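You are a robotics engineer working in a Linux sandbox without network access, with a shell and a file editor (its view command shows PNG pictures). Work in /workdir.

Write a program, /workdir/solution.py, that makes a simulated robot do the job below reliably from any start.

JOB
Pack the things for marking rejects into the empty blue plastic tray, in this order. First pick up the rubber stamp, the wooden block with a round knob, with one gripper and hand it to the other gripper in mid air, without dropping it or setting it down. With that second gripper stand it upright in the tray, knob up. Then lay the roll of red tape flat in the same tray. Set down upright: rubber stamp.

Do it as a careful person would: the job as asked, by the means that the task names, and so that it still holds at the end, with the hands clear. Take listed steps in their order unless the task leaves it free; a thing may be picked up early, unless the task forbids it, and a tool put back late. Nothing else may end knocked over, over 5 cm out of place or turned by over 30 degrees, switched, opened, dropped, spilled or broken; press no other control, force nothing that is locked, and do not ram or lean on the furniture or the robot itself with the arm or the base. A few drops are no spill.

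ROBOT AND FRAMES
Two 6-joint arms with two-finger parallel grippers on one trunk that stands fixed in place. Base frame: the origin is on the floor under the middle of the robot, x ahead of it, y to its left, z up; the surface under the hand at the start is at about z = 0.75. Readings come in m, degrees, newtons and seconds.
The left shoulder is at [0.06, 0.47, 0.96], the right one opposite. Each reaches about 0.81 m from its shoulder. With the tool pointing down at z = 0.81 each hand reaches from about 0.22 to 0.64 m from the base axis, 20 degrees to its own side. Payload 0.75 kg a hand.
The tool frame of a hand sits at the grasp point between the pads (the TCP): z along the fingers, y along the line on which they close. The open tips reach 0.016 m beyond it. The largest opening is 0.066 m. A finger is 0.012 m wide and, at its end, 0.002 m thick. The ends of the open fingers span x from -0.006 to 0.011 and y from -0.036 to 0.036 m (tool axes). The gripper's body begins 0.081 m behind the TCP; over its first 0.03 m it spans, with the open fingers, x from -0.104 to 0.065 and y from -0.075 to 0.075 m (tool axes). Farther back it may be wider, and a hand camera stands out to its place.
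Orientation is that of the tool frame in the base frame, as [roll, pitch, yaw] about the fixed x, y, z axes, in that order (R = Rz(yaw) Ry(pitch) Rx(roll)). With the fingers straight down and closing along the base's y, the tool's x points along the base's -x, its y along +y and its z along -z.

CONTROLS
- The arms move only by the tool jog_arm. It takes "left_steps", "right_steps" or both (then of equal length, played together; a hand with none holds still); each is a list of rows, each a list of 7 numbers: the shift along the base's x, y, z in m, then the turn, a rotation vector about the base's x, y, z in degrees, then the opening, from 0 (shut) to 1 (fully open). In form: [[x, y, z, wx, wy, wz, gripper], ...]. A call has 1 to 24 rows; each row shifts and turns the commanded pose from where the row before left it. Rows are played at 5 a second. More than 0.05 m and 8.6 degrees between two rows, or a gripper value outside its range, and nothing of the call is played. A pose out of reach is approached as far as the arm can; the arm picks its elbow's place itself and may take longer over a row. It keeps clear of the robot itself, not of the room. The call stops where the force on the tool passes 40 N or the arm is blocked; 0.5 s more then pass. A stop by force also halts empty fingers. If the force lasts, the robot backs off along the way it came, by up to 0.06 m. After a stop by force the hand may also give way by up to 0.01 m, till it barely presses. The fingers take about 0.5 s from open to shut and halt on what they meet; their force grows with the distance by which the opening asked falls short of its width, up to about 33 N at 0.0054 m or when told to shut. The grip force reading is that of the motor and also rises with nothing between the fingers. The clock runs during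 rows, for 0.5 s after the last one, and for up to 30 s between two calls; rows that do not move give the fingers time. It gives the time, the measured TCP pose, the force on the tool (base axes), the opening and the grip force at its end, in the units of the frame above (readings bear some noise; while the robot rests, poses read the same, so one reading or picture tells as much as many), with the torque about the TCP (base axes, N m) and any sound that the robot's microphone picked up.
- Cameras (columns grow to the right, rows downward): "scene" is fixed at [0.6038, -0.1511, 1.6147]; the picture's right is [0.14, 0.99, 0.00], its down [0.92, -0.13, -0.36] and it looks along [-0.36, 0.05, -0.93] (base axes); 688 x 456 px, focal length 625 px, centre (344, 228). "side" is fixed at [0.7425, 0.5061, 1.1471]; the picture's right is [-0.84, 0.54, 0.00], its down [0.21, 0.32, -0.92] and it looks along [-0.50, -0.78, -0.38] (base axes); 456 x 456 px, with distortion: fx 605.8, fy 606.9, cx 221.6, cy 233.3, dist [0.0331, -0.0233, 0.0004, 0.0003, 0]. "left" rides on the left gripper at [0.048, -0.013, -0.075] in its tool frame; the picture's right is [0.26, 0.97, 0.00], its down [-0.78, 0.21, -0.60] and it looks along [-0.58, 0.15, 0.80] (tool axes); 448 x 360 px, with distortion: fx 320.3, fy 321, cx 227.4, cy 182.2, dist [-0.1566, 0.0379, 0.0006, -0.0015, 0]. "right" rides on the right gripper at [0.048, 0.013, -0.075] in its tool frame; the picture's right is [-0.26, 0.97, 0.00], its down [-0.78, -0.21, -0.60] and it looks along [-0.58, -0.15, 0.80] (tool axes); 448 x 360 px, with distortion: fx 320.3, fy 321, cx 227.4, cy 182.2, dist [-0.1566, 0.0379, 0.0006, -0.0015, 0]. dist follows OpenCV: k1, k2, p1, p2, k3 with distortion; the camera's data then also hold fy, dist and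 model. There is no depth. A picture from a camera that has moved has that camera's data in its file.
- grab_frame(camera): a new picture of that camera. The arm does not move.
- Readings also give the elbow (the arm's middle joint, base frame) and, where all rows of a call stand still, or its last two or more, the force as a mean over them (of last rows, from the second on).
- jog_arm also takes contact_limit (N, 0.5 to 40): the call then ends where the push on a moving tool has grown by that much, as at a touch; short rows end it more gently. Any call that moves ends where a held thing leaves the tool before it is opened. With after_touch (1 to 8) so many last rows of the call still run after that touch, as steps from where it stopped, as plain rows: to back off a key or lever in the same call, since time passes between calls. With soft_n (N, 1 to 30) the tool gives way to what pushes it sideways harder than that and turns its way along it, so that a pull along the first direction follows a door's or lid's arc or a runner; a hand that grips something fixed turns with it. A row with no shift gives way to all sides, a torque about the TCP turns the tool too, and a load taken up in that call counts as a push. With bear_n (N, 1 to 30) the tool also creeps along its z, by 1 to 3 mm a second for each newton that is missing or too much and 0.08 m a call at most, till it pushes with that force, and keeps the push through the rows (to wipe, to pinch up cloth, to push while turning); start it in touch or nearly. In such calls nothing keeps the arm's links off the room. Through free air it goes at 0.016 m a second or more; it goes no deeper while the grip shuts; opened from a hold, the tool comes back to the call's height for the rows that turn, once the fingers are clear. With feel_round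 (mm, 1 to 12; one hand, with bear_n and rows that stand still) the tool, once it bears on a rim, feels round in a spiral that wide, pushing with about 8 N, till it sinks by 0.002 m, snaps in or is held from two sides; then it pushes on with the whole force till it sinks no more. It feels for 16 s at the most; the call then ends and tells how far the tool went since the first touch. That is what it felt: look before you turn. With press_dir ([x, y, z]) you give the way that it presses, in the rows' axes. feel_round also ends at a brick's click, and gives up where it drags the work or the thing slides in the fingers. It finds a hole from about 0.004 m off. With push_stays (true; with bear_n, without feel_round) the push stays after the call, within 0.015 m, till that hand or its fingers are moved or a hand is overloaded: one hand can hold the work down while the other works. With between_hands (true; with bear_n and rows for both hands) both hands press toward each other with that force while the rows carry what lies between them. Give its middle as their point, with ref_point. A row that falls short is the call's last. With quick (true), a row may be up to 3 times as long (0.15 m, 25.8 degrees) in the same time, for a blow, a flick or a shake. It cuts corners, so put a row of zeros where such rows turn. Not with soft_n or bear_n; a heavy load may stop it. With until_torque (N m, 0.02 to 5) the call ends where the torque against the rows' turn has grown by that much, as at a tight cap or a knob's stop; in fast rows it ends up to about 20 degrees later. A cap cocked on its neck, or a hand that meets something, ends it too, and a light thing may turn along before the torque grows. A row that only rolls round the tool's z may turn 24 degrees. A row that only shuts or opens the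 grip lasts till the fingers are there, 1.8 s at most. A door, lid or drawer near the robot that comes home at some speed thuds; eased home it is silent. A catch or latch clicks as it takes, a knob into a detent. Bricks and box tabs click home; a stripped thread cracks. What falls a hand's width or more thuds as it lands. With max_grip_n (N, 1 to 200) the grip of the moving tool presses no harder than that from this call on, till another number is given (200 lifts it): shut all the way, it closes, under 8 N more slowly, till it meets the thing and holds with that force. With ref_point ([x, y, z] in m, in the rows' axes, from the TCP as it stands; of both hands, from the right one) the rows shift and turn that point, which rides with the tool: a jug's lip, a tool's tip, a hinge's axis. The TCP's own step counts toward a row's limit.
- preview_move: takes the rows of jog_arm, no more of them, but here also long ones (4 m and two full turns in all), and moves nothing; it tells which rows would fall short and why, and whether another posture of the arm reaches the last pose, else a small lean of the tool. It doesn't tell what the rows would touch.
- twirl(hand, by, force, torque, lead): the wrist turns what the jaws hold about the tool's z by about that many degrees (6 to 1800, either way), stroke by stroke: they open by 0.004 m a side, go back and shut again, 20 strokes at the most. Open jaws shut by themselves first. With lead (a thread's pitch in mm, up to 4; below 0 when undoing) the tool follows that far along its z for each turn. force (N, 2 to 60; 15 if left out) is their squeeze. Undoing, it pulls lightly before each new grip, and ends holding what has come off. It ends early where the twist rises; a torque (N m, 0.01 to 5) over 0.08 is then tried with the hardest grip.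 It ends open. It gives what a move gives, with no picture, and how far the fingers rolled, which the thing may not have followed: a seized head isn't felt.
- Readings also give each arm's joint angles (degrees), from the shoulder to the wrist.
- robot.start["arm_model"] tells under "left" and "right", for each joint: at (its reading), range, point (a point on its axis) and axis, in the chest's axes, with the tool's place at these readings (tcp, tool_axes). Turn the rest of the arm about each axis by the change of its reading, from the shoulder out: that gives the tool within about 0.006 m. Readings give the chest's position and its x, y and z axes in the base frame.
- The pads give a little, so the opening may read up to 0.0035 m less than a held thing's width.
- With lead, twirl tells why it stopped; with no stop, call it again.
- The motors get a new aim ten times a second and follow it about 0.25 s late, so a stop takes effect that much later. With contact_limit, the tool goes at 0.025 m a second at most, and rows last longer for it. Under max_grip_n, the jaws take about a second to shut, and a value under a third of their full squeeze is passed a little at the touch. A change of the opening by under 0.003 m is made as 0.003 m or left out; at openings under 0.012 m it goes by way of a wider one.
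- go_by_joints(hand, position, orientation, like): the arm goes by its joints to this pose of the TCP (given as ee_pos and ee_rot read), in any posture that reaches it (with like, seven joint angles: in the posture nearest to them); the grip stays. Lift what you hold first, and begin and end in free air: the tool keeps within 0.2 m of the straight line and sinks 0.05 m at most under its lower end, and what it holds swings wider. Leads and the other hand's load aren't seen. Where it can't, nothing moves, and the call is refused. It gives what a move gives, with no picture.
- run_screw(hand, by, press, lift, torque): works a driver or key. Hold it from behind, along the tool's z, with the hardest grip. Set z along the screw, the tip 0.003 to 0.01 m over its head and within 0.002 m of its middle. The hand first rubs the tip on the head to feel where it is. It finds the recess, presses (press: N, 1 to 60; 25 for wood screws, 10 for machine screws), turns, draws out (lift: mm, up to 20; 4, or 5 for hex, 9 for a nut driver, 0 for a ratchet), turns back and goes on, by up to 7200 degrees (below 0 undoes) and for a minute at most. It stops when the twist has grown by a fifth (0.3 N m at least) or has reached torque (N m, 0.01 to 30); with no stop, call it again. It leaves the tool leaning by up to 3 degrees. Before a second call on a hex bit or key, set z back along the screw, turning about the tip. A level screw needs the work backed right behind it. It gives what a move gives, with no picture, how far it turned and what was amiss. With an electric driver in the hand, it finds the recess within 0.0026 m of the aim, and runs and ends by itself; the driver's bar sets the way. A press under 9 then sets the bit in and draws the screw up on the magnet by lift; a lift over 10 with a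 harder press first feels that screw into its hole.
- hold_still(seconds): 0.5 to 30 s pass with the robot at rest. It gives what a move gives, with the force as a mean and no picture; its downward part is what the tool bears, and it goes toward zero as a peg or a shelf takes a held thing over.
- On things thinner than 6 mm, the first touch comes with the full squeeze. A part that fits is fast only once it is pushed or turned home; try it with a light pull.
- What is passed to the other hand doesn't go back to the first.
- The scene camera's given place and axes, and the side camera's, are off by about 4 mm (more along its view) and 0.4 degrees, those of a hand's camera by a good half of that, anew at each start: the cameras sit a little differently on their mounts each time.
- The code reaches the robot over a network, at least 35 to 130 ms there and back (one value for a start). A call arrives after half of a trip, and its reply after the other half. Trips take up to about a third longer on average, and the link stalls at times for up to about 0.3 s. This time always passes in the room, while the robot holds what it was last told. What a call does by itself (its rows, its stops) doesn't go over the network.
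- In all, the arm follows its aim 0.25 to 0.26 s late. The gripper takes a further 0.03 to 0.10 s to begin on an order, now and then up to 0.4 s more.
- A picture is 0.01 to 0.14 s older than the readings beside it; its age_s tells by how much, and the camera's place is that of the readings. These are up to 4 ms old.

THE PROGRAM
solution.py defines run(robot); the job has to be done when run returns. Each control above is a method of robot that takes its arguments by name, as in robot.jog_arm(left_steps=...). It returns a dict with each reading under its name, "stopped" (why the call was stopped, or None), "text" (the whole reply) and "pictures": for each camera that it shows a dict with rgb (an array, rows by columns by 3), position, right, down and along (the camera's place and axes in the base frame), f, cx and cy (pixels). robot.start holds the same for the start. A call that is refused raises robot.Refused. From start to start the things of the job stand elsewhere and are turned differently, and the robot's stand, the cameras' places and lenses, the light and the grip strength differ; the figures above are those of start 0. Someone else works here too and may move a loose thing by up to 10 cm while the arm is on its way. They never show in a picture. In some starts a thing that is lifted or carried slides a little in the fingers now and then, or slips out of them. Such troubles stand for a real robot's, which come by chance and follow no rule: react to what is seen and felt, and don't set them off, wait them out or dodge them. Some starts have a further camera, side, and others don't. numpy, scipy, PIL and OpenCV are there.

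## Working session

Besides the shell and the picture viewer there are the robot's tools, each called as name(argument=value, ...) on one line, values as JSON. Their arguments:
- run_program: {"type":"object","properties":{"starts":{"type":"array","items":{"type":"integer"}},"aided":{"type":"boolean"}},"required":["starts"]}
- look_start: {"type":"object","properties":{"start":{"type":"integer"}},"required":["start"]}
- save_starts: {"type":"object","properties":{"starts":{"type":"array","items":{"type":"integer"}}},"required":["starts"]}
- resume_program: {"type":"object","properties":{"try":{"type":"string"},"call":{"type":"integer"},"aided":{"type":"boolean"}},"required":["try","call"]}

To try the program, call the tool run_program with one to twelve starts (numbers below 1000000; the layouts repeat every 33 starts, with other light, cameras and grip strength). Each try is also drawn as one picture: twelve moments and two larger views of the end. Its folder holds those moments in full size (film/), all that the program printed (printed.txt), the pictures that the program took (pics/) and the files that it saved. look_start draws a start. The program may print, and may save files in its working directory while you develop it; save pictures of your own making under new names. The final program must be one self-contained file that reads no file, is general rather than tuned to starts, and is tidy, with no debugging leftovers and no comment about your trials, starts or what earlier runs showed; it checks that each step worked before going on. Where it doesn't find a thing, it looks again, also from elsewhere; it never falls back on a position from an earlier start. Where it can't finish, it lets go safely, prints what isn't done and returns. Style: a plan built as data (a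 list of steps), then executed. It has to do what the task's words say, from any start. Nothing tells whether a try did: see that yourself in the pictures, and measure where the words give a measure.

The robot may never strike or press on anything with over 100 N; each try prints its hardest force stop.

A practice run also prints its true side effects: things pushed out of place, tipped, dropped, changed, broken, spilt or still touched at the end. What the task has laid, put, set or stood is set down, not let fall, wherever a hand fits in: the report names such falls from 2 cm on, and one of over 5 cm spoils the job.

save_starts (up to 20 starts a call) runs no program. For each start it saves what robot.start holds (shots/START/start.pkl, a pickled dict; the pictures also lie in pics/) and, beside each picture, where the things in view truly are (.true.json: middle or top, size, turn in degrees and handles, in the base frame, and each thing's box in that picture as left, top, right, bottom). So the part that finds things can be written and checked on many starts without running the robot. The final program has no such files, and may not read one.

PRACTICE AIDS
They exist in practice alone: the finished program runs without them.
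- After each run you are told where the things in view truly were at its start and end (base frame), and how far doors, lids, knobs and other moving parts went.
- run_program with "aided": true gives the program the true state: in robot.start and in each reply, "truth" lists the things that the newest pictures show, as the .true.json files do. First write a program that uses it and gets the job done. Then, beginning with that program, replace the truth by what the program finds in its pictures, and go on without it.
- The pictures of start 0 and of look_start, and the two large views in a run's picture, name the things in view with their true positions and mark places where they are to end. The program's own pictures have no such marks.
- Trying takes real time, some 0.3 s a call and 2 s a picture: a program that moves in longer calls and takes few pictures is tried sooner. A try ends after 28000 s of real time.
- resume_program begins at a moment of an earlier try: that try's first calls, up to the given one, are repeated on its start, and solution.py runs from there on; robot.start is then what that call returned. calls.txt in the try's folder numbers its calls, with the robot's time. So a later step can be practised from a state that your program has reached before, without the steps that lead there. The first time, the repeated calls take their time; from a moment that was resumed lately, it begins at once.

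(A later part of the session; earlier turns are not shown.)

run_program(starts=[27,29,30,31,32,52,76,1001,31415,123456,654321,999999])

```text
start 27: the program ran to its end; ended at 210 s after 148 calls; force stops 0; side effects: none; picture: runs/014_start27/film.png
truly, at the start (base frame, m): rubber stamp middle [0.559, -0.155, 0.789], turned 169.0 degrees; finished goods tray middle [0.552, 0.042, 0.765], turned -135.0 degrees; insulating tape middle [0.487, -0.081, 0.759], turned -53.0 degrees; scouring sponge middle [0.325, -0.155, 0.766]; flux cleaner spray trigger middle [0.63, -0.19, 0.93], turned to -0.0 degrees (shut 0.0, open 20.0); ink pad middle [0.488, -0.29, 0.758], turned -135.0 degrees; lot card middle [0.41, -0.042, 0.75], turned -135.0 degrees; flux cleaner spray middle [0.608, -0.212, 0.862], turned -135.0 degrees; battery tester switch middle [0.637, 0.17, 0.789], turned to -24.0 degrees (shut -24.0, open 24.0); soldering station plug middle [0.459, 0.079, 0.668], turned -135.0 degrees; battery tester cord middle [0.704, 0.082, 0.758]; battery tester middle [0.71, 0.229, 0.773], turned -120.0 degrees; battery tester spring contact middle [0.731, 0.216, 0.79], slid to -0.0 (shut 0.0, open 0.006); battery tester plug middle [0.731, -0.08, 0.764], turned -135.0 degrees
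truly, at the end (base frame, m): rubber stamp middle [0.599, 0.027, 0.791], turned -27.0 degrees; finished goods tray middle [0.553, 0.042, 0.765], turned -135.0 degrees; insulating tape middle [0.516, 0.056, 0.762], turned -56.0 degrees; scouring sponge middle [0.325, -0.155, 0.766]; ink pad middle [0.488, -0.29, 0.758], turned -135.0 degrees; flux cleaner spray trigger middle [0.63, -0.19, 0.93], turned to -0.0 degrees (shut 0.0, open 20.0); flux cleaner spray middle [0.608, -0.212, 0.862], turned -135.0 degrees; battery tester switch middle [0.637, 0.17, 0.789], turned to -24.0 degrees (shut -24.0, open 24.0)
truly, parts that move: flux cleaner spray trigger turns from 0 (shut) to 20 (open) degrees: -0 at the start, -0 to -0 on the way, -0 at the end; battery tester switch turns from -24 (shut) to 24 (open) degrees: -24 at the start, -24 to -24 on the way, -24 at the end; battery tester spring contact slides from 0 (shut) to 6 (open) mm: -0 at the start, -0 to -0 on the way, -0 at the end
#148 Done: the stamp stands in the tray and the tape lies beside it.

start 29: the program ran to its end; ended at 221 s after 146 calls; force stops 0; side effects: none; picture: runs/014_start29/film.png
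truly, at the start (base frame, m): rubber stamp middle [0.578, -0.152, 0.789], turned -140.0 degrees; finished goods tray middle [0.517, 0.028, 0.765], turned -132.0 degrees; insulating tape middle [0.443, -0.142, 0.759], turned 49.0 degrees; flux cleaner spray trigger middle [0.594, -0.226, 0.93], turned to -0.0 degrees (shut 0.0, open 20.0); flux cleaner spray middle [0.573, -0.247, 0.862], turned -135.0 degrees; ink pad middle [0.452, -0.325, 0.758], turned -135.0 degrees; scouring sponge middle [0.29, -0.191, 0.766]; lot card middle [0.375, -0.078, 0.75], turned -135.0 degrees; battery tester switch middle [0.602, 0.135, 0.789], turned to -24.0 degrees (shut -24.0, open 24.0); soldering station plug middle [0.424, 0.043, 0.668], turned -135.0 degrees; battery tester plug middle [0.695, -0.116, 0.764], turned -135.0 degrees; battery tester cord middle [0.668, 0.048, 0.758]; battery tester middle [0.675, 0.193, 0.773], turned -120.0 degrees; battery tester spring contact middle [0.695, 0.18, 0.79], slid to -0.0 (shut 0.0, open 0.006)
truly, at the end (base frame, m): rubber stamp middle [0.556, 0.002, 0.791], turned -27.0 degrees; finished goods tray middle [0.517, 0.028, 0.765], turned -132.0 degrees; insulating tape middle [0.477, 0.037, 0.762], turned 77.0 degrees; scouring sponge middle [0.29, -0.191, 0.766]; ink pad middle [0.452, -0.325, 0.758], turned -135.0 degrees; flux cleaner spray trigger middle [0.594, -0.226, 0.93], turned to -0.0 degrees (shut 0.0, open 20.0); flux cleaner spray middle [0.573, -0.247, 0.862], turned -135.0 degrees; lot card middle [0.375, -0.078, 0.75], turned -135.0 degrees; battery tester switch middle [0.602, 0.135, 0.789], turned to -24.0 degrees (shut -24.0, open 24.0)
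truly, parts that move: flux cleaner spray trigger turns from 0 (shut) to 20 (open) degrees: -0 at the start, -0 to -0 on the way, -0 at the end; battery tester switch turns from -24 (shut) to 24 (open) degrees: -24 at the start, -24 to -24 on the way, -24 at the end; battery tester spring contact slides from 0 (shut) to 6 (open) mm: -0 at the start, -0 to -0 on the way, -0 at the end
#146 Done: the stamp stands in the tray and the tape lies beside it.

start 30: the program ran to its end; ended at 227 s after 149 calls; force stops 0; side effects: none; picture: runs/014_start30/film.png
truly, at the start (base frame, m): rubber stamp middle [0.508, -0.19, 0.789], turned -97.0 degrees; finished goods tray middle [0.527, 0.032, 0.765], turned 38.0 degrees; insulating tape middle [0.435, -0.142, 0.759], turned -51.0 degrees; flux cleaner spray trigger middle [0.594, -0.226, 0.93], turned to -0.0 degrees (shut 0.0, open 20.0); scouring sponge middle [0.29, -0.191, 0.766]; flux cleaner spray middle [0.573, -0.247, 0.862], turned -135.0 degrees; lot card middle [0.375, -0.078, 0.75], turned -135.0 degrees; battery tester switch middle [0.602, 0.135, 0.789], turned to -24.0 degrees (shut -24.0, open 24.0); ink pad middle [0.452, -0.325, 0.758], turned -135.0 degrees; soldering station plug middle [0.424, 0.043, 0.668], turned -135.0 degrees; battery tester middle [0.675, 0.193, 0.773], turned -120.0 degrees; battery tester spring contact middle [0.695, 0.18, 0.79], slid to -0.0 (shut 0.0, open 0.006); battery tester cord middle [0.668, 0.047, 0.758]; battery tester plug middle [0.695, -0.115, 0.764], turned -135.0 degrees; yellow torch cover middle [0.794, 0.04, 0.81], turned 133.0 degrees; yellow torch cover middle [0.79, 0.034, 0.799], turned 133.0 degrees
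truly, at the end (base frame, m): rubber stamp middle [0.322, -0.11, 0.789], turned 86.0 degrees; finished goods tray middle [0.527, 0.032, 0.765], turned 38.0 degrees; insulating tape middle [0.435, -0.142, 0.759], turned -51.0 degrees; scouring sponge middle [0.29, -0.191, 0.766]; ink pad middle [0.452, -0.325, 0.758], turned -135.0 degrees; flux cleaner spray trigger middle [0.594, -0.226, 0.93], turned to -0.0 degrees (shut 0.0, open 20.0); flux cleaner spray middle [0.573, -0.247, 0.862], turned -135.0 degrees; lot card middle [0.376, -0.079, 0.75], turned -135.0 degrees; battery tester switch middle [0.602, 0.135, 0.789], turned to -24.0 degrees (shut -24.0, open 24.0)
truly, parts that move: flux cleaner spray trigger turns from 0 (shut) to 20 (open) degrees: -0 at the start, -0 to -0 on the way, -0 at the end; battery tester switch turns from -24 (shut) to 24 (open) degrees: -24 at the start, -24 to -24 on the way, -24 at the end; battery tester spring contact slides from 0 (shut) to 6 (open) mm: -0 at the start, -0 to -0 on the way, -0 at the end
#67   setback: the tray has been moved
#76   setback: the tray has been moved
#91   setback: the tray has been moved
#100   setback: the tray has been moved
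#116   setback: the tray has been moved
#149 Not done: stand the stamp in the tray; pick up the tape; lay the tape in the tray; check the tray with the hands clear

start 31: the program ran to its end; ended at 200 s after 139 calls; force stops 0; side effects: none; picture: runs/014_start31/film.png
truly, at the start (base frame, m): rubber stamp middle [0.531, -0.163, 0.789], turned 23.0 degrees; finished goods tray middle [0.552, 0.042, 0.765], turned -135.0 degrees; insulating tape middle [0.47, -0.112, 0.759], turned 120.0 degrees; scouring sponge middle [0.325, -0.156, 0.766]; lot card middle [0.41, -0.042, 0.75], turned -135.0 degrees; flux cleaner spray trigger middle [0.63, -0.19, 0.93], turned to -0.0 degrees (shut 0.0, open 20.0); soldering station plug middle [0.459, 0.078, 0.668], turned -135.0 degrees; ink pad middle [0.488, -0.29, 0.758], turned -135.0 degrees; flux cleaner spray middle [0.608, -0.212, 0.862], turned -135.0 degrees; battery tester switch middle [0.638, 0.17, 0.789], turned to -24.0 degrees (shut -24.0, open 24.0); battery tester cord middle [0.704, 0.082, 0.758]
truly, at the end (base frame, m): rubber stamp middle [0.586, 0.029, 0.791], turned 152.0 degrees; finished goods tray middle [0.553, 0.042, 0.765], turned -135.0 degrees; insulating tape middle [0.512, 0.052, 0.762], turned 123.0 degrees; scouring sponge middle [0.325, -0.156, 0.766]; ink pad middle [0.488, -0.29, 0.758], turned -135.0 degrees; flux cleaner spray trigger middle [0.63, -0.19, 0.93], turned to -0.0 degrees (shut 0.0, open 20.0); flux cleaner spray middle [0.608, -0.212, 0.862], turned -135.0 degrees; battery tester switch middle [0.638, 0.17, 0.789], turned to -24.0 degrees (shut -24.0, open 24.0)
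truly, parts that move: flux cleaner spray trigger turns from 0 (shut) to 20 (open) degrees: -0 at the start, -0 to -0 on the way, -0 at the end; battery tester switch turns from -24 (shut) to 24 (open) degrees: -24 at the start, -24 to -24 on the way, -24 at the end; battery tester spring contact slides from 0 (shut) to 6 (open) mm: -0 at the start, -0 to -0 on the way, -0 at the end
#139 Done: the stamp stands in the tray and the tape lies beside it.

start 32: the program ran to its end; ended at 236 s after 150 calls; force stops 0; side effects: none; picture: runs/014_start32/film.png
truly, at the start (base frame, m): rubber stamp middle [0.575, -0.192, 0.789], turned -32.0 degrees; finished goods tray middle [0.491, -0.037, 0.765], turned 64.0 degrees; insulating tape middle [0.371, -0.211, 0.759], turned 71.0 degrees; flux cleaner spray trigger middle [0.559, -0.261, 0.93], turned to -0.0 degrees (shut 0.0, open 20.0); flux cleaner spray middle [0.537, -0.283, 0.862], turned -135.0 degrees; scouring sponge middle [0.255, -0.226, 0.766]; lot card middle [0.339, -0.114, 0.75], turned -135.0 degrees; ink pad middle [0.417, -0.36, 0.758], turned -135.0 degrees; battery tester switch middle [0.567, 0.099, 0.789], turned to -24.0 degrees (shut -24.0, open 24.0); soldering station plug middle [0.388, 0.008, 0.668], turned -135.0 degrees; battery tester cord middle [0.634, 0.011, 0.758]; battery tester spring contact middle [0.66, 0.145, 0.79], slid to -0.0 (shut 0.0, open 0.006); battery tester middle [0.64, 0.158, 0.773], turned -120.0 degrees; battery tester plug middle [0.66, -0.151, 0.764], turned -135.0 degrees
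truly, at the end (base frame, m): rubber stamp middle [0.534, -0.053, 0.791], turned 146.0 degrees; finished goods tray middle [0.491, -0.037, 0.765], turned 64.0 degrees; insulating tape middle [0.452, -0.036, 0.762], turned 91.0 degrees; flux cleaner spray trigger middle [0.559, -0.261, 0.93], turned to -0.0 degrees (shut 0.0, open 20.0); scouring sponge middle [0.255, -0.226, 0.766]; ink pad middle [0.417, -0.36, 0.758], turned -135.0 degrees; flux cleaner spray middle [0.537, -0.283, 0.862], turned -135.0 degrees; lot card middle [0.339, -0.114, 0.75], turned -135.0 degrees; battery tester switch middle [0.567, 0.099, 0.789], turned to -24.0 degrees (shut -24.0, open 24.0)
truly, parts that move: flux cleaner spray trigger turns from 0 (shut) to 20 (open) degrees: -0 at the start, -0 to -0 on the way, -0 at the end; battery tester switch turns from -24 (shut) to 24 (open) degrees: -24 at the start, -24 to -24 on the way, -24 at the end; battery tester spring contact slides from 0 (shut) to 6 (open) mm: -0 at the start, -0 to -0 on the way, -0 at the end
#150 Done: the stamp stands in the tray and the tape lies beside it.

start 52: the program ran to its end; ended at 219 s after 145 calls; force stops 0; side effects: none; picture: runs/014_start52/film.png
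truly, at the start (base frame, m): rubber stamp middle [0.487, -0.209, 0.789], turned -37.0 degrees; finished goods tray middle [0.503, 0.025, 0.765], turned -123.0 degrees; insulating tape middle [0.392, -0.164, 0.759], turned 128.0 degrees; flux cleaner spray trigger middle [0.594, -0.226, 0.93], turned to -0.0 degrees (shut 0.0, open 20.0); flux cleaner spray middle [0.573, -0.247, 0.862], turned -135.0 degrees; scouring sponge middle [0.29, -0.191, 0.766]; lot card middle [0.375, -0.078, 0.75], turned -135.0 degrees; ink pad middle [0.452, -0.325, 0.758], turned -135.0 degrees; soldering station plug middle [0.424, 0.043, 0.668], turned -135.0 degrees; battery tester switch middle [0.602, 0.135, 0.789], turned to -24.0 degrees (shut -24.0, open 24.0); battery tester cord middle [0.669, 0.048, 0.757]; battery tester middle [0.675, 0.193, 0.773], turned -120.0 degrees; battery tester spring contact middle [0.695, 0.18, 0.79], slid to -0.0 (shut 0.0, open 0.006); battery tester plug middle [0.695, -0.116, 0.764], turned -135.0 degrees
truly, at the end (base frame, m): rubber stamp middle [0.534, -0.005, 0.791], turned 150.0 degrees; finished goods tray middle [0.503, 0.025, 0.765], turned -123.0 degrees; insulating tape middle [0.465, 0.028, 0.762], turned 163.0 degrees; scouring sponge middle [0.29, -0.191, 0.766]; ink pad middle [0.452, -0.325, 0.758], turned -135.0 degrees; flux cleaner spray trigger middle [0.594, -0.226, 0.93], turned to -0.0 degrees (shut 0.0, open 20.0); flux cleaner spray middle [0.573, -0.247, 0.862], turned -135.0 degrees; lot card middle [0.375, -0.078, 0.75], turned -135.0 degrees; battery tester switch middle [0.602, 0.135, 0.789], turned to -24.0 degrees (shut -24.0, open 24.0)
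truly, parts that move: flux cleaner spray trigger turns from 0 (shut) to 20 (open) degrees: -0 at the start, -0 to -0 on the way, -0 at the end; battery tester switch turns from -24 (shut) to 24 (open) degrees: -24 at the start, -24 to -24 on the way, -24 at the end; battery tester spring contact slides from 0 (shut) to 6 (open) mm: -0 at the start, -0 to -0 on the way, -0 at the end
#145 Done: the stamp stands in the tray and the tape lies beside it.

start 76: the program ran to its end; ended at 262 s after 167 calls; force stops 0; side effects: none; picture: runs/014_start76/film.png
truly, at the start (base frame, m): rubber stamp middle [0.555, -0.111, 0.789], turned -25.0 degrees; finished goods tray middle [0.545, 0.068, 0.765], turned -133.0 degrees; insulating tape middle [0.428, -0.128, 0.759], turned -135.0 degrees; flux cleaner spray trigger middle [0.63, -0.19, 0.93], turned to -0.0 degrees (shut 0.0, open 20.0); scouring sponge middle [0.325, -0.155, 0.766]; flux cleaner spray middle [0.608, -0.212, 0.862], turned -135.0 degrees; ink pad middle [0.488, -0.29, 0.758], turned -135.0 degrees; lot card middle [0.41, -0.042, 0.75], turned -135.0 degrees; soldering station plug middle [0.459, 0.079, 0.668], turned -135.0 degrees; battery tester switch middle [0.637, 0.17, 0.789], turned to -24.0 degrees (shut -24.0, open 24.0)
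truly, at the end (base frame, m): rubber stamp middle [0.588, 0.049, 0.791], turned 159.0 degrees; finished goods tray middle [0.545, 0.069, 0.765], turned -133.0 degrees; insulating tape middle [0.517, 0.069, 0.762], turned -117.0 degrees; scouring sponge middle [0.325, -0.155, 0.766]; ink pad middle [0.488, -0.29, 0.758], turned -135.0 degrees; flux cleaner spray trigger middle [0.63, -0.19, 0.93], turned to -0.0 degrees (shut 0.0, open 20.0); flux cleaner spray middle [0.608, -0.212, 0.862], turned -135.0 degrees; battery tester switch middle [0.637, 0.17, 0.789], turned to -24.0 degrees (shut -24.0, open 24.0)
truly, parts that move: flux cleaner spray trigger turns from 0 (shut) to 20 (open) degrees: -0 at the start, -0 to -0 on the way, -0 at the end; battery tester switch turns from -24 (shut) to 24 (open) degrees: -24 at the start, -24 to -24 on the way, -24 at the end; battery tester spring contact slides from 0 (shut) to 6 (open) mm: -0 at the start, -0 to -0 on the way, -0 at the end
#100   setback: the tape is not where it was
#167 Done: the stamp stands in the tray and the tape lies beside it.

start 1001: the program ran to its end; ended at 233 s after 162 calls; force stops 0; side effects: none; picture: runs/014_start1001/film.png
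truly, at the start (base frame, m): rubber stamp middle [0.484, -0.208, 0.789], turned 177.0 degrees; finished goods tray middle [0.537, -0.004, 0.765], turned -46.0 degrees; insulating tape middle [0.436, -0.131, 0.759], turned -132.0 degrees; scouring sponge middle [0.29, -0.191, 0.766]; flux cleaner spray trigger middle [0.594, -0.226, 0.93], turned to -0.0 degrees (shut 0.0, open 20.0); flux cleaner spray middle [0.573, -0.247, 0.862], turned -135.0 degrees; lot card middle [0.375, -0.078, 0.75], turned -135.0 degrees; ink pad middle [0.452, -0.325, 0.758], turned -135.0 degrees; soldering station plug middle [0.424, 0.043, 0.668], turned -135.0 degrees; battery tester switch middle [0.602, 0.135, 0.789], turned to -24.0 degrees (shut -24.0, open 24.0); battery tester cord middle [0.668, 0.047, 0.758]; battery tester plug middle [0.695, -0.115, 0.764], turned -135.0 degrees; battery tester middle [0.675, 0.193, 0.773], turned -120.0 degrees; battery tester spring contact middle [0.695, 0.18, 0.79], slid to -0.0 (shut 0.0, open 0.006)
truly, at the end (base frame, m): rubber stamp middle [0.564, -0.001, 0.791], turned -48.0 degrees; finished goods tray middle [0.537, -0.004, 0.765], turned -46.0 degrees; insulating tape middle [0.495, -0.029, 0.762], turned -146.0 degrees; scouring sponge middle [0.29, -0.191, 0.766]; ink pad middle [0.452, -0.325, 0.758], turned -135.0 degrees; flux cleaner spray trigger middle [0.594, -0.226, 0.93], turned to -0.0 degrees (shut 0.0, open 20.0); flux cleaner spray middle [0.573, -0.247, 0.862], turned -135.0 degrees; lot card middle [0.375, -0.078, 0.75], turned -135.0 degrees; battery tester switch middle [0.602, 0.135, 0.789], turned to -24.0 degrees (shut -24.0, open 24.0)
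truly, parts that move: flux cleaner spray trigger turns from 0 (shut) to 20 (open) degrees: -0 at the start, -0 to -0 on the way, -0 at the end; battery tester switch turns from -24 (shut) to 24 (open) degrees: -24 at the start, -24 to -24 on the way, -24 at the end; battery tester spring contact slides from 0 (shut) to 6 (open) mm: -0 at the start, -0 to -0 on the way, -0 at the end
#162 Done: the stamp stands in the tray and the tape lies beside it.

start 31415: the program ran to its end; ended at 276 s after 181 calls; force stops 0; side effects: none; picture: runs/014_start31415/film.png
truly, at the start (base frame, m): rubber stamp middle [0.575, -0.192, 0.789], turned -32.0 degrees; finished goods tray middle [0.491, -0.037, 0.765], turned 64.0 degrees; insulating tape middle [0.371, -0.211, 0.759], turned 71.0 degrees; flux cleaner spray trigger middle [0.559, -0.261, 0.93], turned to -0.0 degrees (shut 0.0, open 20.0); flux cleaner spray middle [0.537, -0.283, 0.862], turned -135.0 degrees; scouring sponge middle [0.255, -0.226, 0.766]; ink pad middle [0.417, -0.36, 0.758], turned -135.0 degrees; lot card middle [0.339, -0.113, 0.75], turned -135.0 degrees; battery tester switch middle [0.567, 0.1, 0.789], turned to -24.0 degrees (shut -24.0, open 24.0); soldering station plug middle [0.388, 0.008, 0.668], turned -135.0 degrees; battery tester plug middle [0.66, -0.151, 0.764], turned -135.0 degrees
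truly, at the end (base frame, m): rubber stamp middle [0.486, -0.062, 0.791], turned 53.0 degrees; finished goods tray middle [0.491, -0.037, 0.765], turned 64.0 degrees; insulating tape middle [0.371, -0.211, 0.759], turned 71.0 degrees; flux cleaner spray trigger middle [0.559, -0.261, 0.93], turned to -0.0 degrees (shut 0.0, open 20.0); scouring sponge middle [0.255, -0.226, 0.766]; ink pad middle [0.417, -0.36, 0.758], turned -135.0 degrees; flux cleaner spray middle [0.537, -0.283, 0.862], turned -135.0 degrees; lot card middle [0.339, -0.113, 0.75], turned -135.0 degrees; battery tester switch middle [0.567, 0.1, 0.789], turned to -24.0 degrees (shut -24.0, open 24.0)
truly, parts that move: flux cleaner spray trigger turns from 0 (shut) to 20 (open) degrees: -0 at the start, -0 to -0 on the way, -0 at the end; battery tester switch turns from -24 (shut) to 24 (open) degrees: -24 at the start, -24 to -24 on the way, -24 at the end; battery tester spring contact slides from 0 (shut) to 6 (open) mm: -0 at the start, -0 to -0 on the way, -0 at the end
#16   setback: the stamp has been moved
#54   setback: the stamp is not where it was
#81   setback: the left hand missed the stamp
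#100   setback: the stamp is not where it was
#115   setback: the stamp is not where it was
#145   setback: the left hand missed the stamp
#181 Not done: hand the stamp to the left hand; have the stamp in the left hand; stand the stamp in the tray; pick up the tape; lay the tape in the tray; check the tray with the hands clear

start 123456: the program ran to its end; ended at 226 s after 157 calls; force stops 0; side effects: none; picture: runs/014_start123456/film.png
truly, at the start (base frame, m): rubber stamp middle [0.583, -0.152, 0.789], turned 37.0 degrees; finished goods tray middle [0.517, 0.007, 0.765], turned -135.0 degrees; insulating tape middle [0.409, -0.185, 0.759], turned -66.0 degrees; flux cleaner spray trigger middle [0.594, -0.226, 0.93], turned to -0.0 degrees (shut 0.0, open 20.0); flux cleaner spray middle [0.573, -0.247, 0.862], turned -135.0 degrees; ink pad middle [0.452, -0.325, 0.758], turned -135.0 degrees; scouring sponge middle [0.29, -0.191, 0.766]; lot card middle [0.375, -0.078, 0.75], turned -135.0 degrees; soldering station plug middle [0.424, 0.043, 0.668], turned -135.0 degrees; battery tester switch middle [0.602, 0.135, 0.789], turned to -24.0 degrees (shut -24.0, open 24.0); battery tester cord middle [0.668, 0.047, 0.758]; battery tester plug middle [0.695, -0.116, 0.764], turned -135.0 degrees; battery tester middle [0.675, 0.193, 0.773], turned -120.0 degrees; battery tester spring contact middle [0.695, 0.18, 0.79], slid to -0.0 (shut 0.0, open 0.006)
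truly, at the end (base frame, m): rubber stamp middle [0.555, -0.027, 0.791], turned 137.0 degrees; finished goods tray middle [0.518, 0.007, 0.765], turned -135.0 degrees; insulating tape middle [0.481, 0.017, 0.762], turned -33.0 degrees; scouring sponge middle [0.29, -0.191, 0.766]; ink pad middle [0.452, -0.325, 0.758], turned -135.0 degrees; flux cleaner spray trigger middle [0.594, -0.226, 0.93], turned to -0.0 degrees (shut 0.0, open 20.0); flux cleaner spray middle [0.573, -0.247, 0.862], turned -135.0 degrees; lot card middle [0.375, -0.078, 0.75], turned -135.0 degrees; battery tester switch middle [0.602, 0.135, 0.789], turned to -24.0 degrees (shut -24.0, open 24.0)
truly, parts that move: flux cleaner spray trigger turns from 0 (shut) to 20 (open) degrees: -0 at the start, -0 to -0 on the way, -0 at the end; battery tester switch turns from -24 (shut) to 24 (open) degrees: -24 at the start, -24 to -24 on the way, -24 at the end; battery tester spring contact slides from 0 (shut) to 6 (open) mm: -0 at the start, -0 to -0 on the way, -0 at the end
#157 Done: the stamp stands in the tray and the tape lies beside it.

start 654321: the program ran to its end; ended at 246 s after 166 calls; force stops 0; side effects: none; picture: runs/014_start654321/film.png
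truly, at the start (base frame, m): rubber stamp middle [0.508, -0.19, 0.789], turned -97.0 degrees; finished goods tray middle [0.527, 0.032, 0.765], turned 38.0 degrees; insulating tape middle [0.435, -0.142, 0.759], turned -51.0 degrees; flux cleaner spray trigger middle [0.594, -0.226, 0.93], turned to -0.0 degrees (shut 0.0, open 20.0); scouring sponge middle [0.29, -0.191, 0.766]; battery tester switch middle [0.602, 0.135, 0.789], turned to -24.0 degrees (shut -24.0, open 24.0); flux cleaner spray middle [0.573, -0.247, 0.862], turned -135.0 degrees; ink pad middle [0.452, -0.325, 0.758], turned -135.0 degrees; lot card middle [0.375, -0.078, 0.75], turned -135.0 degrees; soldering station plug middle [0.424, 0.043, 0.668], turned -135.0 degrees; battery tester cord middle [0.668, 0.047, 0.758]; battery tester middle [0.675, 0.193, 0.773], turned -120.0 degrees; battery tester spring contact middle [0.695, 0.18, 0.79], slid to -0.0 (shut 0.0, open 0.006); battery tester plug middle [0.695, -0.115, 0.764], turned -135.0 degrees; yellow torch cover middle [0.794, 0.04, 0.81], turned 133.0 degrees; yellow torch cover middle [0.79, 0.034, 0.799], turned 133.0 degrees
truly, at the end (base frame, m): rubber stamp middle [0.562, -0.004, 0.791], turned 124.0 degrees; finished goods tray middle [0.527, 0.032, 0.765], turned 38.0 degrees; insulating tape middle [0.488, 0.047, 0.762], turned -24.0 degrees; scouring sponge middle [0.29, -0.191, 0.766]; ink pad middle [0.452, -0.325, 0.758], turned -135.0 degrees; flux cleaner spray trigger middle [0.594, -0.226, 0.93], turned to -0.0 degrees (shut 0.0, open 20.0); flux cleaner spray middle [0.573, -0.247, 0.862], turned -135.0 degrees; lot card middle [0.375, -0.078, 0.75], turned -135.0 degrees; battery tester switch middle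 [0.602, 0.135, 0.789], turned to -24.0 degrees (shut -24.0, open 24.0)
truly, parts that move: flux cleaner spray trigger turns from 0 (shut) to 20 (open) degrees: -0 at the start, -0 to -0 on the way, -0 at the end; battery tester switch turns from -24 (shut) to 24 (open) degrees: -24 at the start, -24 to -24 on the way, -24 at the end; battery tester spring contact slides from 0 (shut) to 6 (open) mm: -0 at the start, -0 to -0 on the way, -0 at the end
#166 Done: the stamp stands in the tray and the tape lies beside it.

start 999999: the program ran to its end; ended at 225 s after 156 calls; force stops 0; side effects: none; picture: runs/014_start999999/film.png
truly, at the start (base frame, m): rubber stamp middle [0.509, -0.181, 0.789], turned -101.0 degrees; finished goods tray middle [0.517, 0.007, 0.765], turned -135.0 degrees; insulating tape middle [0.381, -0.23, 0.759], turned -47.0 degrees; flux cleaner spray trigger middle [0.594, -0.226, 0.93], turned to -0.0 degrees (shut 0.0, open 20.0); flux cleaner spray middle [0.573, -0.247, 0.862], turned -135.0 degrees; ink pad middle [0.452, -0.325, 0.758], turned -135.0 degrees; scouring sponge middle [0.29, -0.191, 0.766]; lot card middle [0.375, -0.078, 0.75], turned -135.0 degrees; battery tester switch middle [0.602, 0.135, 0.789], turned to -24.0 degrees (shut -24.0, open 24.0); soldering station plug middle [0.424, 0.043, 0.668], turned -135.0 degrees; battery tester cord middle [0.668, 0.047, 0.758]; battery tester plug middle [0.695, -0.116, 0.764], turned -135.0 degrees; battery tester middle [0.675, 0.193, 0.773], turned -120.0 degrees; battery tester spring contact middle [0.695, 0.18, 0.79], slid to -0.0 (shut 0.0, open 0.006)
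truly, at the end (base frame, m): rubber stamp middle [0.565, -0.016, 0.791], turned 150.0 degrees; finished goods tray middle [0.517, 0.006, 0.765], turned -135.0 degrees; insulating tape middle [0.484, 0.008, 0.762], turned -6.0 degrees; scouring sponge middle [0.29, -0.191, 0.766]; ink pad middle [0.452, -0.325, 0.758], turned -135.0 degrees; flux cleaner spray trigger middle [0.594, -0.226, 0.93], turned to -0.0 degrees (shut 0.0, open 20.0); flux cleaner spray middle [0.573, -0.247, 0.862], turned -135.0 degrees; lot card middle [0.375, -0.078, 0.75], turned -135.0 degrees; battery tester switch middle [0.602, 0.135, 0.789], turned to -24.0 degrees (shut -24.0, open 24.0)
truly, parts that move: flux cleaner spray trigger turns from 0 (shut) to 20 (open) degrees: -0 at the start, -0 to -0 on the way, -0 at the end; battery tester switch turns from -24 (shut) to 24 (open) degrees: -24 at the start, -24 to -24 on the way, -24 at the end; battery tester spring contact slides from 0 (shut) to 6 (open) mm: -0 at the start, -0 to -0 on the way, -0 at the end
#156 Done: the stamp stands in the tray and the tape lies beside it.
```

```bash
cd /workdir; grep "scene tray\|>> " runs/014_start30/trace.txt | cut -c1-120 | head -24; echo; grep -v "^   #.* n1 " runs/014_start31415/trace.txt | sed -n '/hand the stamp/,$p' | cut -c1-130 | head -64
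```

```text
>> find the things on the bench
  SEE 2 scene tray @[527  32 760] d[27.4 31.9 10.3] w[ 0.  -0.   2.1] c0.94 e0.94 s0.91
>> pick up the stamp with the right hand
  SEE 6 scene tray @[527  32 760] d[27.5 31.9 10.3] w[ 0.  -0.   2.1] c0.94 e0.94 s0.91
>> cost 0.5
>> hand the stamp to the left hand
>> cost 0.2
>> stand the stamp in the tray
  SEE 19 scene tray @[527  32 760] d[27.5 31.9 10.3] w[ 0.  -0.   2.1] c0.94 e0.94 s0.91
>> cost 0.8
  SEE 23 scene tray @[569  26 754] d[-31.2  26.2   3.7] w[-0.  -0.   2.1] c0.64 e0.90 s0.45
>>   setback: the tray has been moved
>> stand the stamp in the tray
  SEE 24 scene tray @[569  26 751] d[-31.5  26.    1. ] w[-0.  -0.   2.1] c0.64 e0.90 s0.45
>> cost 0.7
  SEE 28 scene tray @[527  32 758] d[27.1 31.6  8.4] w[-0.  -0.   2.1] c0.82 e0.89 s0.69
>>   setback: the tray has been moved
>> stand the stamp in the tray
  SEE 29 scene tray @[527  32 758] d[27.1 31.6  8.4] w[-0.  -0.   2.1] c0.82 e0.89 s0.69
>> cost 0.8
  SEE 33 scene tray @[569  27 758] d[-30.8  26.5   7.6] w[-0.  -0.   2.1] c0.64 e0.89 s0.45
>>   setback: the tray has been moved
>> stand the stamp in the tray
  SEE 34 scene tray @[569  26 755] d[-31.1  26.3   5.2] w[-0.  -0.   2.1] c0.64 e0.90 s0.45

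>> hand the stamp to the left hand
  SEE 23 right stamp @[ 578 -193  815] d[-0.7  0.3  0.4] w[0.4 0.7 0.5] c0.47 e0.46 s0.60
>> cost 0.1
   #47 r n6 d[-48  12  34] w[0 0 0] g0.00 -> [ 537.7 -179.3  916.9] F[13 12 -8] op28.3 
   #48 r n12 d[-48  22  23] w[-7 31 50] g0.00 -> [ 486.5 -157.6  947.7] F[-7 -4 -7] op28.0 
   #49 r n10 d[-86  37 -63] w[ 26 -21  31] g0.00 -> [ 401.4 -118.   901.1] F[1 2 5] op28.3 
  SEE 24 right stamp @[ 402 -121  824] d[ 1.1 -0.2 -1.2] w[ 0.2 -0.5 -0.5] c0.62 e0.44 s0.59
   #52 l n3 d[0 0 0] w[0 0 0] g0.85 -> [ 299.1  273.5 1065.8] F[3 0 0] op56.0 
   #53 l n17 d[  48 -329 -154] w[-15 -19 -10] g0.85 -> [345.5 -49.5 907.5] F[-6 14  2] op56.0 
  SEE 25 left stamp @[ 413 -125  821] d[11.6 -3.9 -3. ] w[ 7.1 -6.1 -4.2] c0.60 e0.29 s0.87
>>   setback: the stamp is not where it was
   #57 l n3 d[0 0 0] w[0 0 0] g1.00 -> [346.3 -52.3 909. ] F[0 2 4] op66.0 
   #61 l n8 d[-25  30  44] w[0 0 0] g1.00 -> [323.7 -27.7 960.9] F[  8 -15  -3] op66.0 
   #62 l n14 d[-24 298  89] w[18 19 11] g1.00 -> [ 299.1  267.  1066.5] F[ 8 -8  3] op66.0 
>> hand the stamp to the left hand
  SEE 26 right stamp @[ 400 -122  820] d[0.3 0.2 0.6] w[ 0.2 -0.1 -0.4] c0.62 e0.44 s0.60
>> cost 0.1
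  SEE 27 right stamp @[ 396 -122  819] d[0.  0.3 0.1] w[ 0.  -0.  -0.3] c0.61 e0.44 s0.60
   #67 l n3 d[0 0 0] w[0 0 0] g0.85 -> [ 298.2  273.  1053.5] F[0 0 0] op56.0 
   #68 l n16 d[  45 -328 -146] w[-18 -17 -10] g0.85 -> [343.5 -48.3 902. ] F[-5 14  2] op56.0 
  SEE 28 left stamp @[ 394 -124  819] d[-2.1 -2.1  0.5] w[ 0.6 -0.   0.5] c0.50 e0.38 s0.84
   #70 l n6 d[ 11 -28 -21] w[0 0 0] g0.85 -> [355.2 -77.7 881. ] F[-7 18  1] op56.0 
  SEE 29 left stamp @[ 395 -125  818] d[ 0.8 -0.7 -1. ] w[-0.  -0.1 -0. ] c0.44 e0.37 s0.81
   #72 l n5 d[ 12 -13 -24] w[1 0 0] g0.85 -> [364.3 -92.  857.5] F[-8 19  2] op56.0 
  SEE 30 left stamp @[ 396 -124  818] d[ 1.   0.7 -0.8] w[ 0.5 -0.2 -0.1] c0.40 e0.36 s0.80
   #75 l n5 d[ 12 -11 -19] w[0 0 0] g0.85 -> [ 375.4 -102.8  834.5] F[-12  22   2] op56.0 
  SEE 31 left stamp @[ 400 -126  817] d[ 3.8 -2.6 -1. ] w[0.3 0.2 0.1] c0.39 e0.37 s0.78
   #81 l n3 d[0 0 0] w[0 0 0] g0.00 -> [ 382.7 -103.7  832.1] F[-2  7  2] op0.0 
>>   setback: the left hand missed the stamp
   #84 l n3 d[0 0 0] w[0 0 0] g0.18 -> [ 381.5 -104.5  831.9] F[-5 13  2] op12.0 
   #88 l n8 d[-23  29  46] w[0 0 0] g0.18 -> [362.3 -82.1 887.4] F[ 10 -19  -5] op12.0 
   #89 l n18 d[-62 352 163] w[17 17 10] g0.18 -> [ 301.3  263.8 1071.9] F[ 6 -6  0] op12.0 
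>> hand the stamp to the left hand
  SEE 32 right stamp @[ 395 -132  823] d[ -4.6 -10.8   2.2] w[-9.1  4.  -1.1] c0.67 e0.51 s0.51
>> cost 0.3
   #92 r n5 d[ 0 43  3] w[10 -3 12] g0.00 -> [398.6 -79.1 887.7] F[-10  -5   5] op27.5 
  SEE 33 right stamp @[400 -83 828] d[ 0.6 -3.2 -0.1] w[-3.6 -0.6  0.3] c0.65 e0.53 s0.51
   #94 l n3 d[0 0 0] w[0 0 0] g0.85 -> [ 297.7  272.  1052.5] F[ 5 -6  3] op56.0 
   #95 l n15 d[  35 -295 -141] w[-20 -20   1] g0.85 -> [331.3 -15.3 909.5] F[-6 13  3] op56.0 
  SEE 34 left stamp @[406 -90 824] d[ 5.9 -6.6 -3.6] w[ 1.8 -2.7 -3.2] c0.56 e0.43 s0.82
   #97 l n7 d[ 25 -29 -28] w[ 1 -2 -4] g0.85 -> [355.3 -45.7 880.2] F[-7 13  4] op56.0 
  SEE 35 left stamp @[407 -88 826] d[1.  1.9 1.3] w[ 0.  -0.2 -0.4] c0.51 e0.36 s0.80
   #99 l n5 d[ 17 -11 -19] w[0 0 0] g0.85 -> [372.4 -55.9 861.2] F[-8 13  4] op56.0 
  SEE 36 left stamp @[406 -87 825] d[-0.3  1.  -0.3] w[ 0.  -0.1 -0.2] c0.45 e0.27 s0.80
>>   setback: the stamp is not where it was
   #103 l n3 d[0 0 0] w[0 0 0] g1.00 -> [371.5 -56.8 860.1] F[-1  2  0] op66.0 
   #105 l n8 d[-32  29  41] w[0 0 0] g1.00 -> [345.2 -32.6 900.6] F[  7 -15  -6] op66.0 
   #106 l n16 d[-45 303 149] w[19 22  3] g1.00 -> [ 299.1  267.4 1062.1] F[ 0 -2 -8] op66.0 
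>> hand the stamp to the left hand
  SEE 37 right stamp @[401 -83 828] d[ 0.1 -0.5  0.3] w[-0.5  0.1 -0.2] c0.65 e0.53 s0.51
>> cost 0.4
  SEE 38 right stamp @[399 -84 830] d[-2.8 -5.7  0.5] w[-6.3  2.9  0.4] c0.66 e0.55 s0.47
   #110 l n3 d[0 0 0] w[0 0 0] g0.85 -> [ 300.1  268.1 1063.8] F[ 3 -4 -5] op56.0 
   #111 l n15 d[  35 -289 -150] w[-21 -17   2] g0.85 -> [335.3 -14.4 916.6] F[-4 11  4] op56.0 
  SEE 39 left stamp @[ 411 -102  821] d[ 12.5 -18.   -8.6] w[ 0.2 -0.5  1.5] c0.58 e0.39 s0.83
   #113 l n9 d[ 27 -43 -38] w[0 0 1] g0.85 -> [359.2 -58.1 878.2] F[-6 16  2] op56.0 
  SEE 40 left stamp @[ 408 -101  823] d[-3.   1.1  1.6] w[-0.3  0.3  0.1] c0.49 e0.28 s0.74
>>   setback: the stamp is not where it was
   #118 l n3 d[0 0 0] w[0 0 0] g1.00 -> [362.5 -58.2 879. ] F[ 1 -4  1] op66.0 
   #123 l n8 d[-30  29  41] w[0 0 0] g1.00 -> [338.6 -34.4 933.8] F[  8 -15  -5] op66.0 
   #124 l n2 d[ -5   5 -11] w[1 1 0] g1.00 -> [332.6 -29.6 925. ] F[  7 -14  -4] op66.0 
   #125 l n15 d[-33 300 125] w[22 18 -4] g1.00 -> [ 299.1  268.8 1057.2] F[ 0 -2 -8] op66.0 
>> hand the stamp to the left hand
  SEE 41 right stamp @[397 -87 826] d[-0.4 -1.5  0.1] w[-1.5  0.6 -0.4] c0.66 e0.56 s0.46
```

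```bash
cd /workdir/dev; cat show.py
```

```text
# show.py run [first last] : overlays of sightings
from util import *
import sol,sys
d=glob.glob(f"/workdir/runs/{sys.argv[1]}")[0]
L,S,st=pickle.load(open(d+'/log.pkl','rb'))
TH={t.name:t for t in (sol.STAMP,sol.TAPE,sol.TRAY,sol.BOTTLE)}
idx=eval(sys.argv[2]) if len(sys.argv)>2 else range(len(S))
out=[]
for i in idx:
    s=S[i]; p=list(L[s['call']][2]['pictures'].values())[0]; v=sol.View(p)
    im=overlay(v,[(TH[s['thing']],s['pose'])])[16:-16,16:-16]
    if im.shape[1]>480: im=cv2.resize(im,(480,int(480*im.shape[0]/im.shape[1])),interpolation=cv2.INTER_AREA)
    im=np.ascontiguousarray(im[:392]); cv2.putText(im,'%d %s %.2f %.2f %.2f'%(i,s['thing'],*s['q']),(5,20),0,.6,(0,255,255),2); out.append(im)
grid(out,4,'/workdir/dev/a.png')
```

```bash
cd /workdir/dev; python show.py 014_start30 '[19,23,24,28]'; mv a.png b.png; python show.py 014_start31415 '[22,24,25,28,31,32,34,36]'; python -c "
import cv2,numpy as np
a=cv2.imread('a.png');b=cv2.imread('b.png'); w=max(a.shape[1],b.shape[1])
f=lambda i:cv2.copyMakeBorder(i,0,0,0,w-i.shape[1],0)
cv2.imwrite('a.png',np.vstack([f(b),f(a)]))"
```

```text
(no output)
```

View /workdir/dev/a.png

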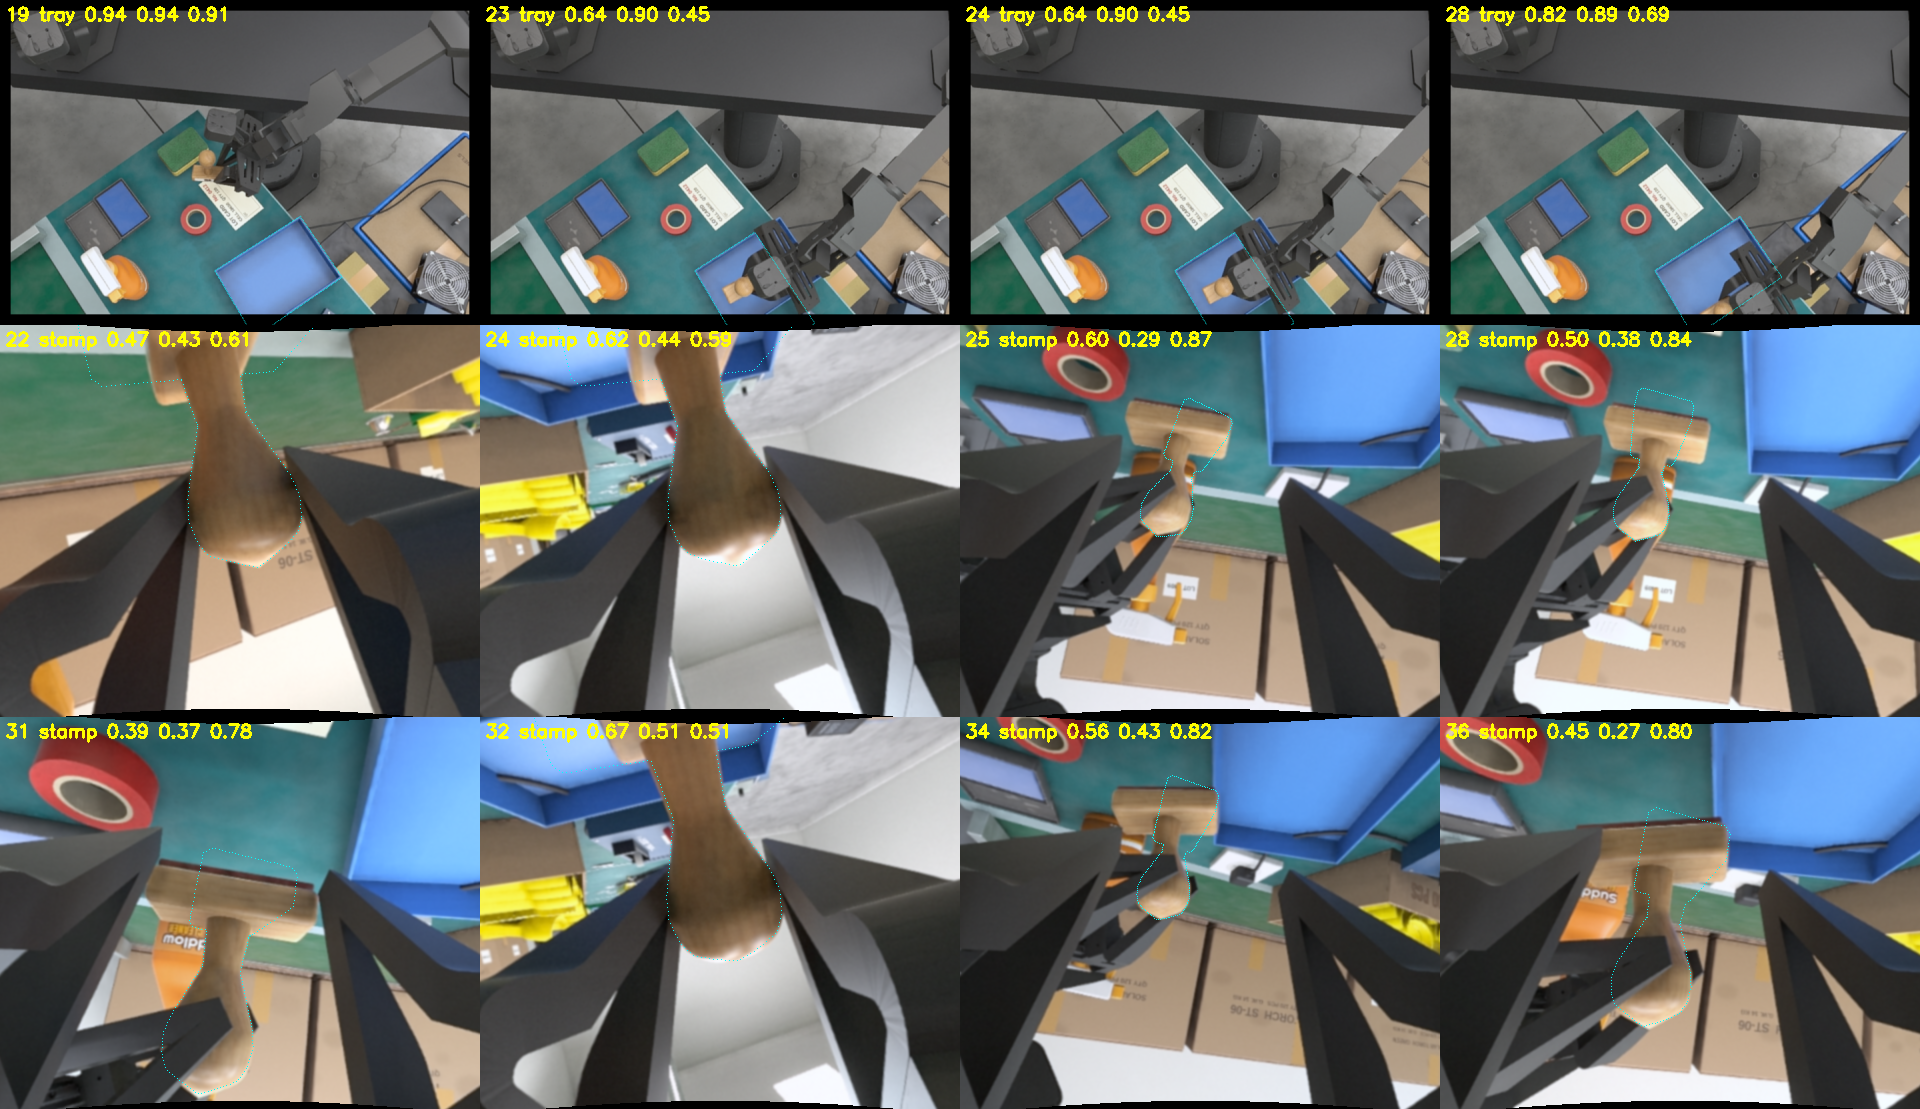

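```bash
cd /workdir; grep "SEE\|>>" runs/014_start31415/trace.txt | head -30 | cut -c1-130; cd dev;  python show.py 014_start31415 '[4,7,8,11,12,13,14,15]'
```

```text
>> find the things on the bench
  SEE 0 scene stamp @[529 191 752] d[29.2 -8.6  1.6] w[ 0.  -0.  -0.4] c0.73 e0.80 s0.46
  SEE 1 scene tape @[ 372 -218  758] d[71.8 82.3  8.3] w[-0.   0.  -2.6] c0.89 e0.93 s0.94
  SEE 2 scene tray @[484 -41 735] d[-15.8 -41.4 -15.4] w[-0.  -0.  -1.9] c0.84 e0.95 s1.00
  SEE 3 scene spray bottle @[ 533 -293  763] d[33.1  6.8 12.5] w[0.  0.  2.3] c0.59 e0.81 s0.84
  SEE 4 scene stamp @[529 191 752] d[29.2 -8.6  1.6] w[ 0.  -0.  -0.3] c0.73 e0.80 s0.46
  SEE 5 side stamp @[ 586 -233  733] d[-13.6 -33.  -16.7] w[-0. -0.  2.] c0.77 e0.71 s0.94
>> pick up the stamp with the right hand
  SEE 6 scene stamp @[529 191 752] d[29.2 -8.6  1.6] w[ 0.  -0.  -0.3] c0.73 e0.80 s0.46
  SEE 7 scene tape @[ 372 -218  758] d[71.8 82.3  8.3] w[-0.   0.  -2.6] c0.89 e0.93 s0.94
  SEE 8 scene tray @[484 -41 735] d[-15.6 -41.4 -14.8] w[-0.  -0.  -1.9] c0.87 e0.95 s1.00
  SEE 9 scene stamp @[529 191 752] d[29.4 -8.8  2.3] w[ 0.   0.  -0.4] c0.73 e0.80 s0.46
  SEE 10 side stamp @[ 576 -177  748] d[-24.5  23.   -2. ] w[ 0.  -0.   0.9] c0.71 e0.73 s0.93
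>> cost 0.0
  SEE 11 scene stamp @[ 575 -196  761] d[-24.5   3.6  11.3] w[-0.   0.  -1.4] c0.77 e0.90 s0.95
>>   setback: the stamp has been moved
>> pick up the stamp with the right hand
  SEE 12 scene stamp @[529 191 752] d[29.2 -8.6  1.6] w[ 0.  -0.  -0.4] c0.73 e0.80 s0.46
  SEE 13 scene tape @[ 372 -218  758] d[71.7 82.2  8.1] w[-0.   0.  -2.7] c0.89 e0.93 s0.94
  SEE 14 scene tray @[484 -41 735] d[-15.7 -41.4 -15. ] w[-0.  -0.  -1.8] c0.87 e0.95 s1.00
  SEE 15 scene stamp @[529 191 752] d[29.4 -8.8  2.3] w[ 0.   0.  -0.3] c0.73 e0.80 s0.46
  SEE 16 side stamp @[ 586 -232  734] d[-13.8 -32.1 -16.4] w[-0.  -0.   0.7] c0.77 e0.70 s0.94
>> cost 0.7
  SEE 17 scene stamp @[529 191 752] d[29.2 -8.6  1.6] w[ 0.  -0.  -0.4] c0.73 e0.80 s0.46
  SEE 18 right stamp @[ 577 -196  752] d[  0.5 -14.9   2.1] w[ 0.8 -0.9 -0.1] c0.70 e0.65 s0.53
  SEE 19 right stamp @[ 578 -195  752] d[ 0.8  0.7 -0.2] w[ 0.  -0.  -0.2] c0.63 e0.67 s0.49
  SEE 20 right stamp @[ 578 -195  751] d[ 0.  -0.1 -0.6] w[-0.1  0.1  0. ] c0.52 e0.64 s0.55
  SEE 21 right stamp @[ 579 -195  751] d[ 0.6  0.4 -0.3] w[0.2 0.2 0. ] c0.44 e0.50 s0.62
  SEE 22 right stamp @[ 579 -193  814] d[-3.2 -0.5  0. ] w[-0.8  1.9  0.8] c0.47 e0.43 s0.61
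>> hand the stamp to the left hand
```

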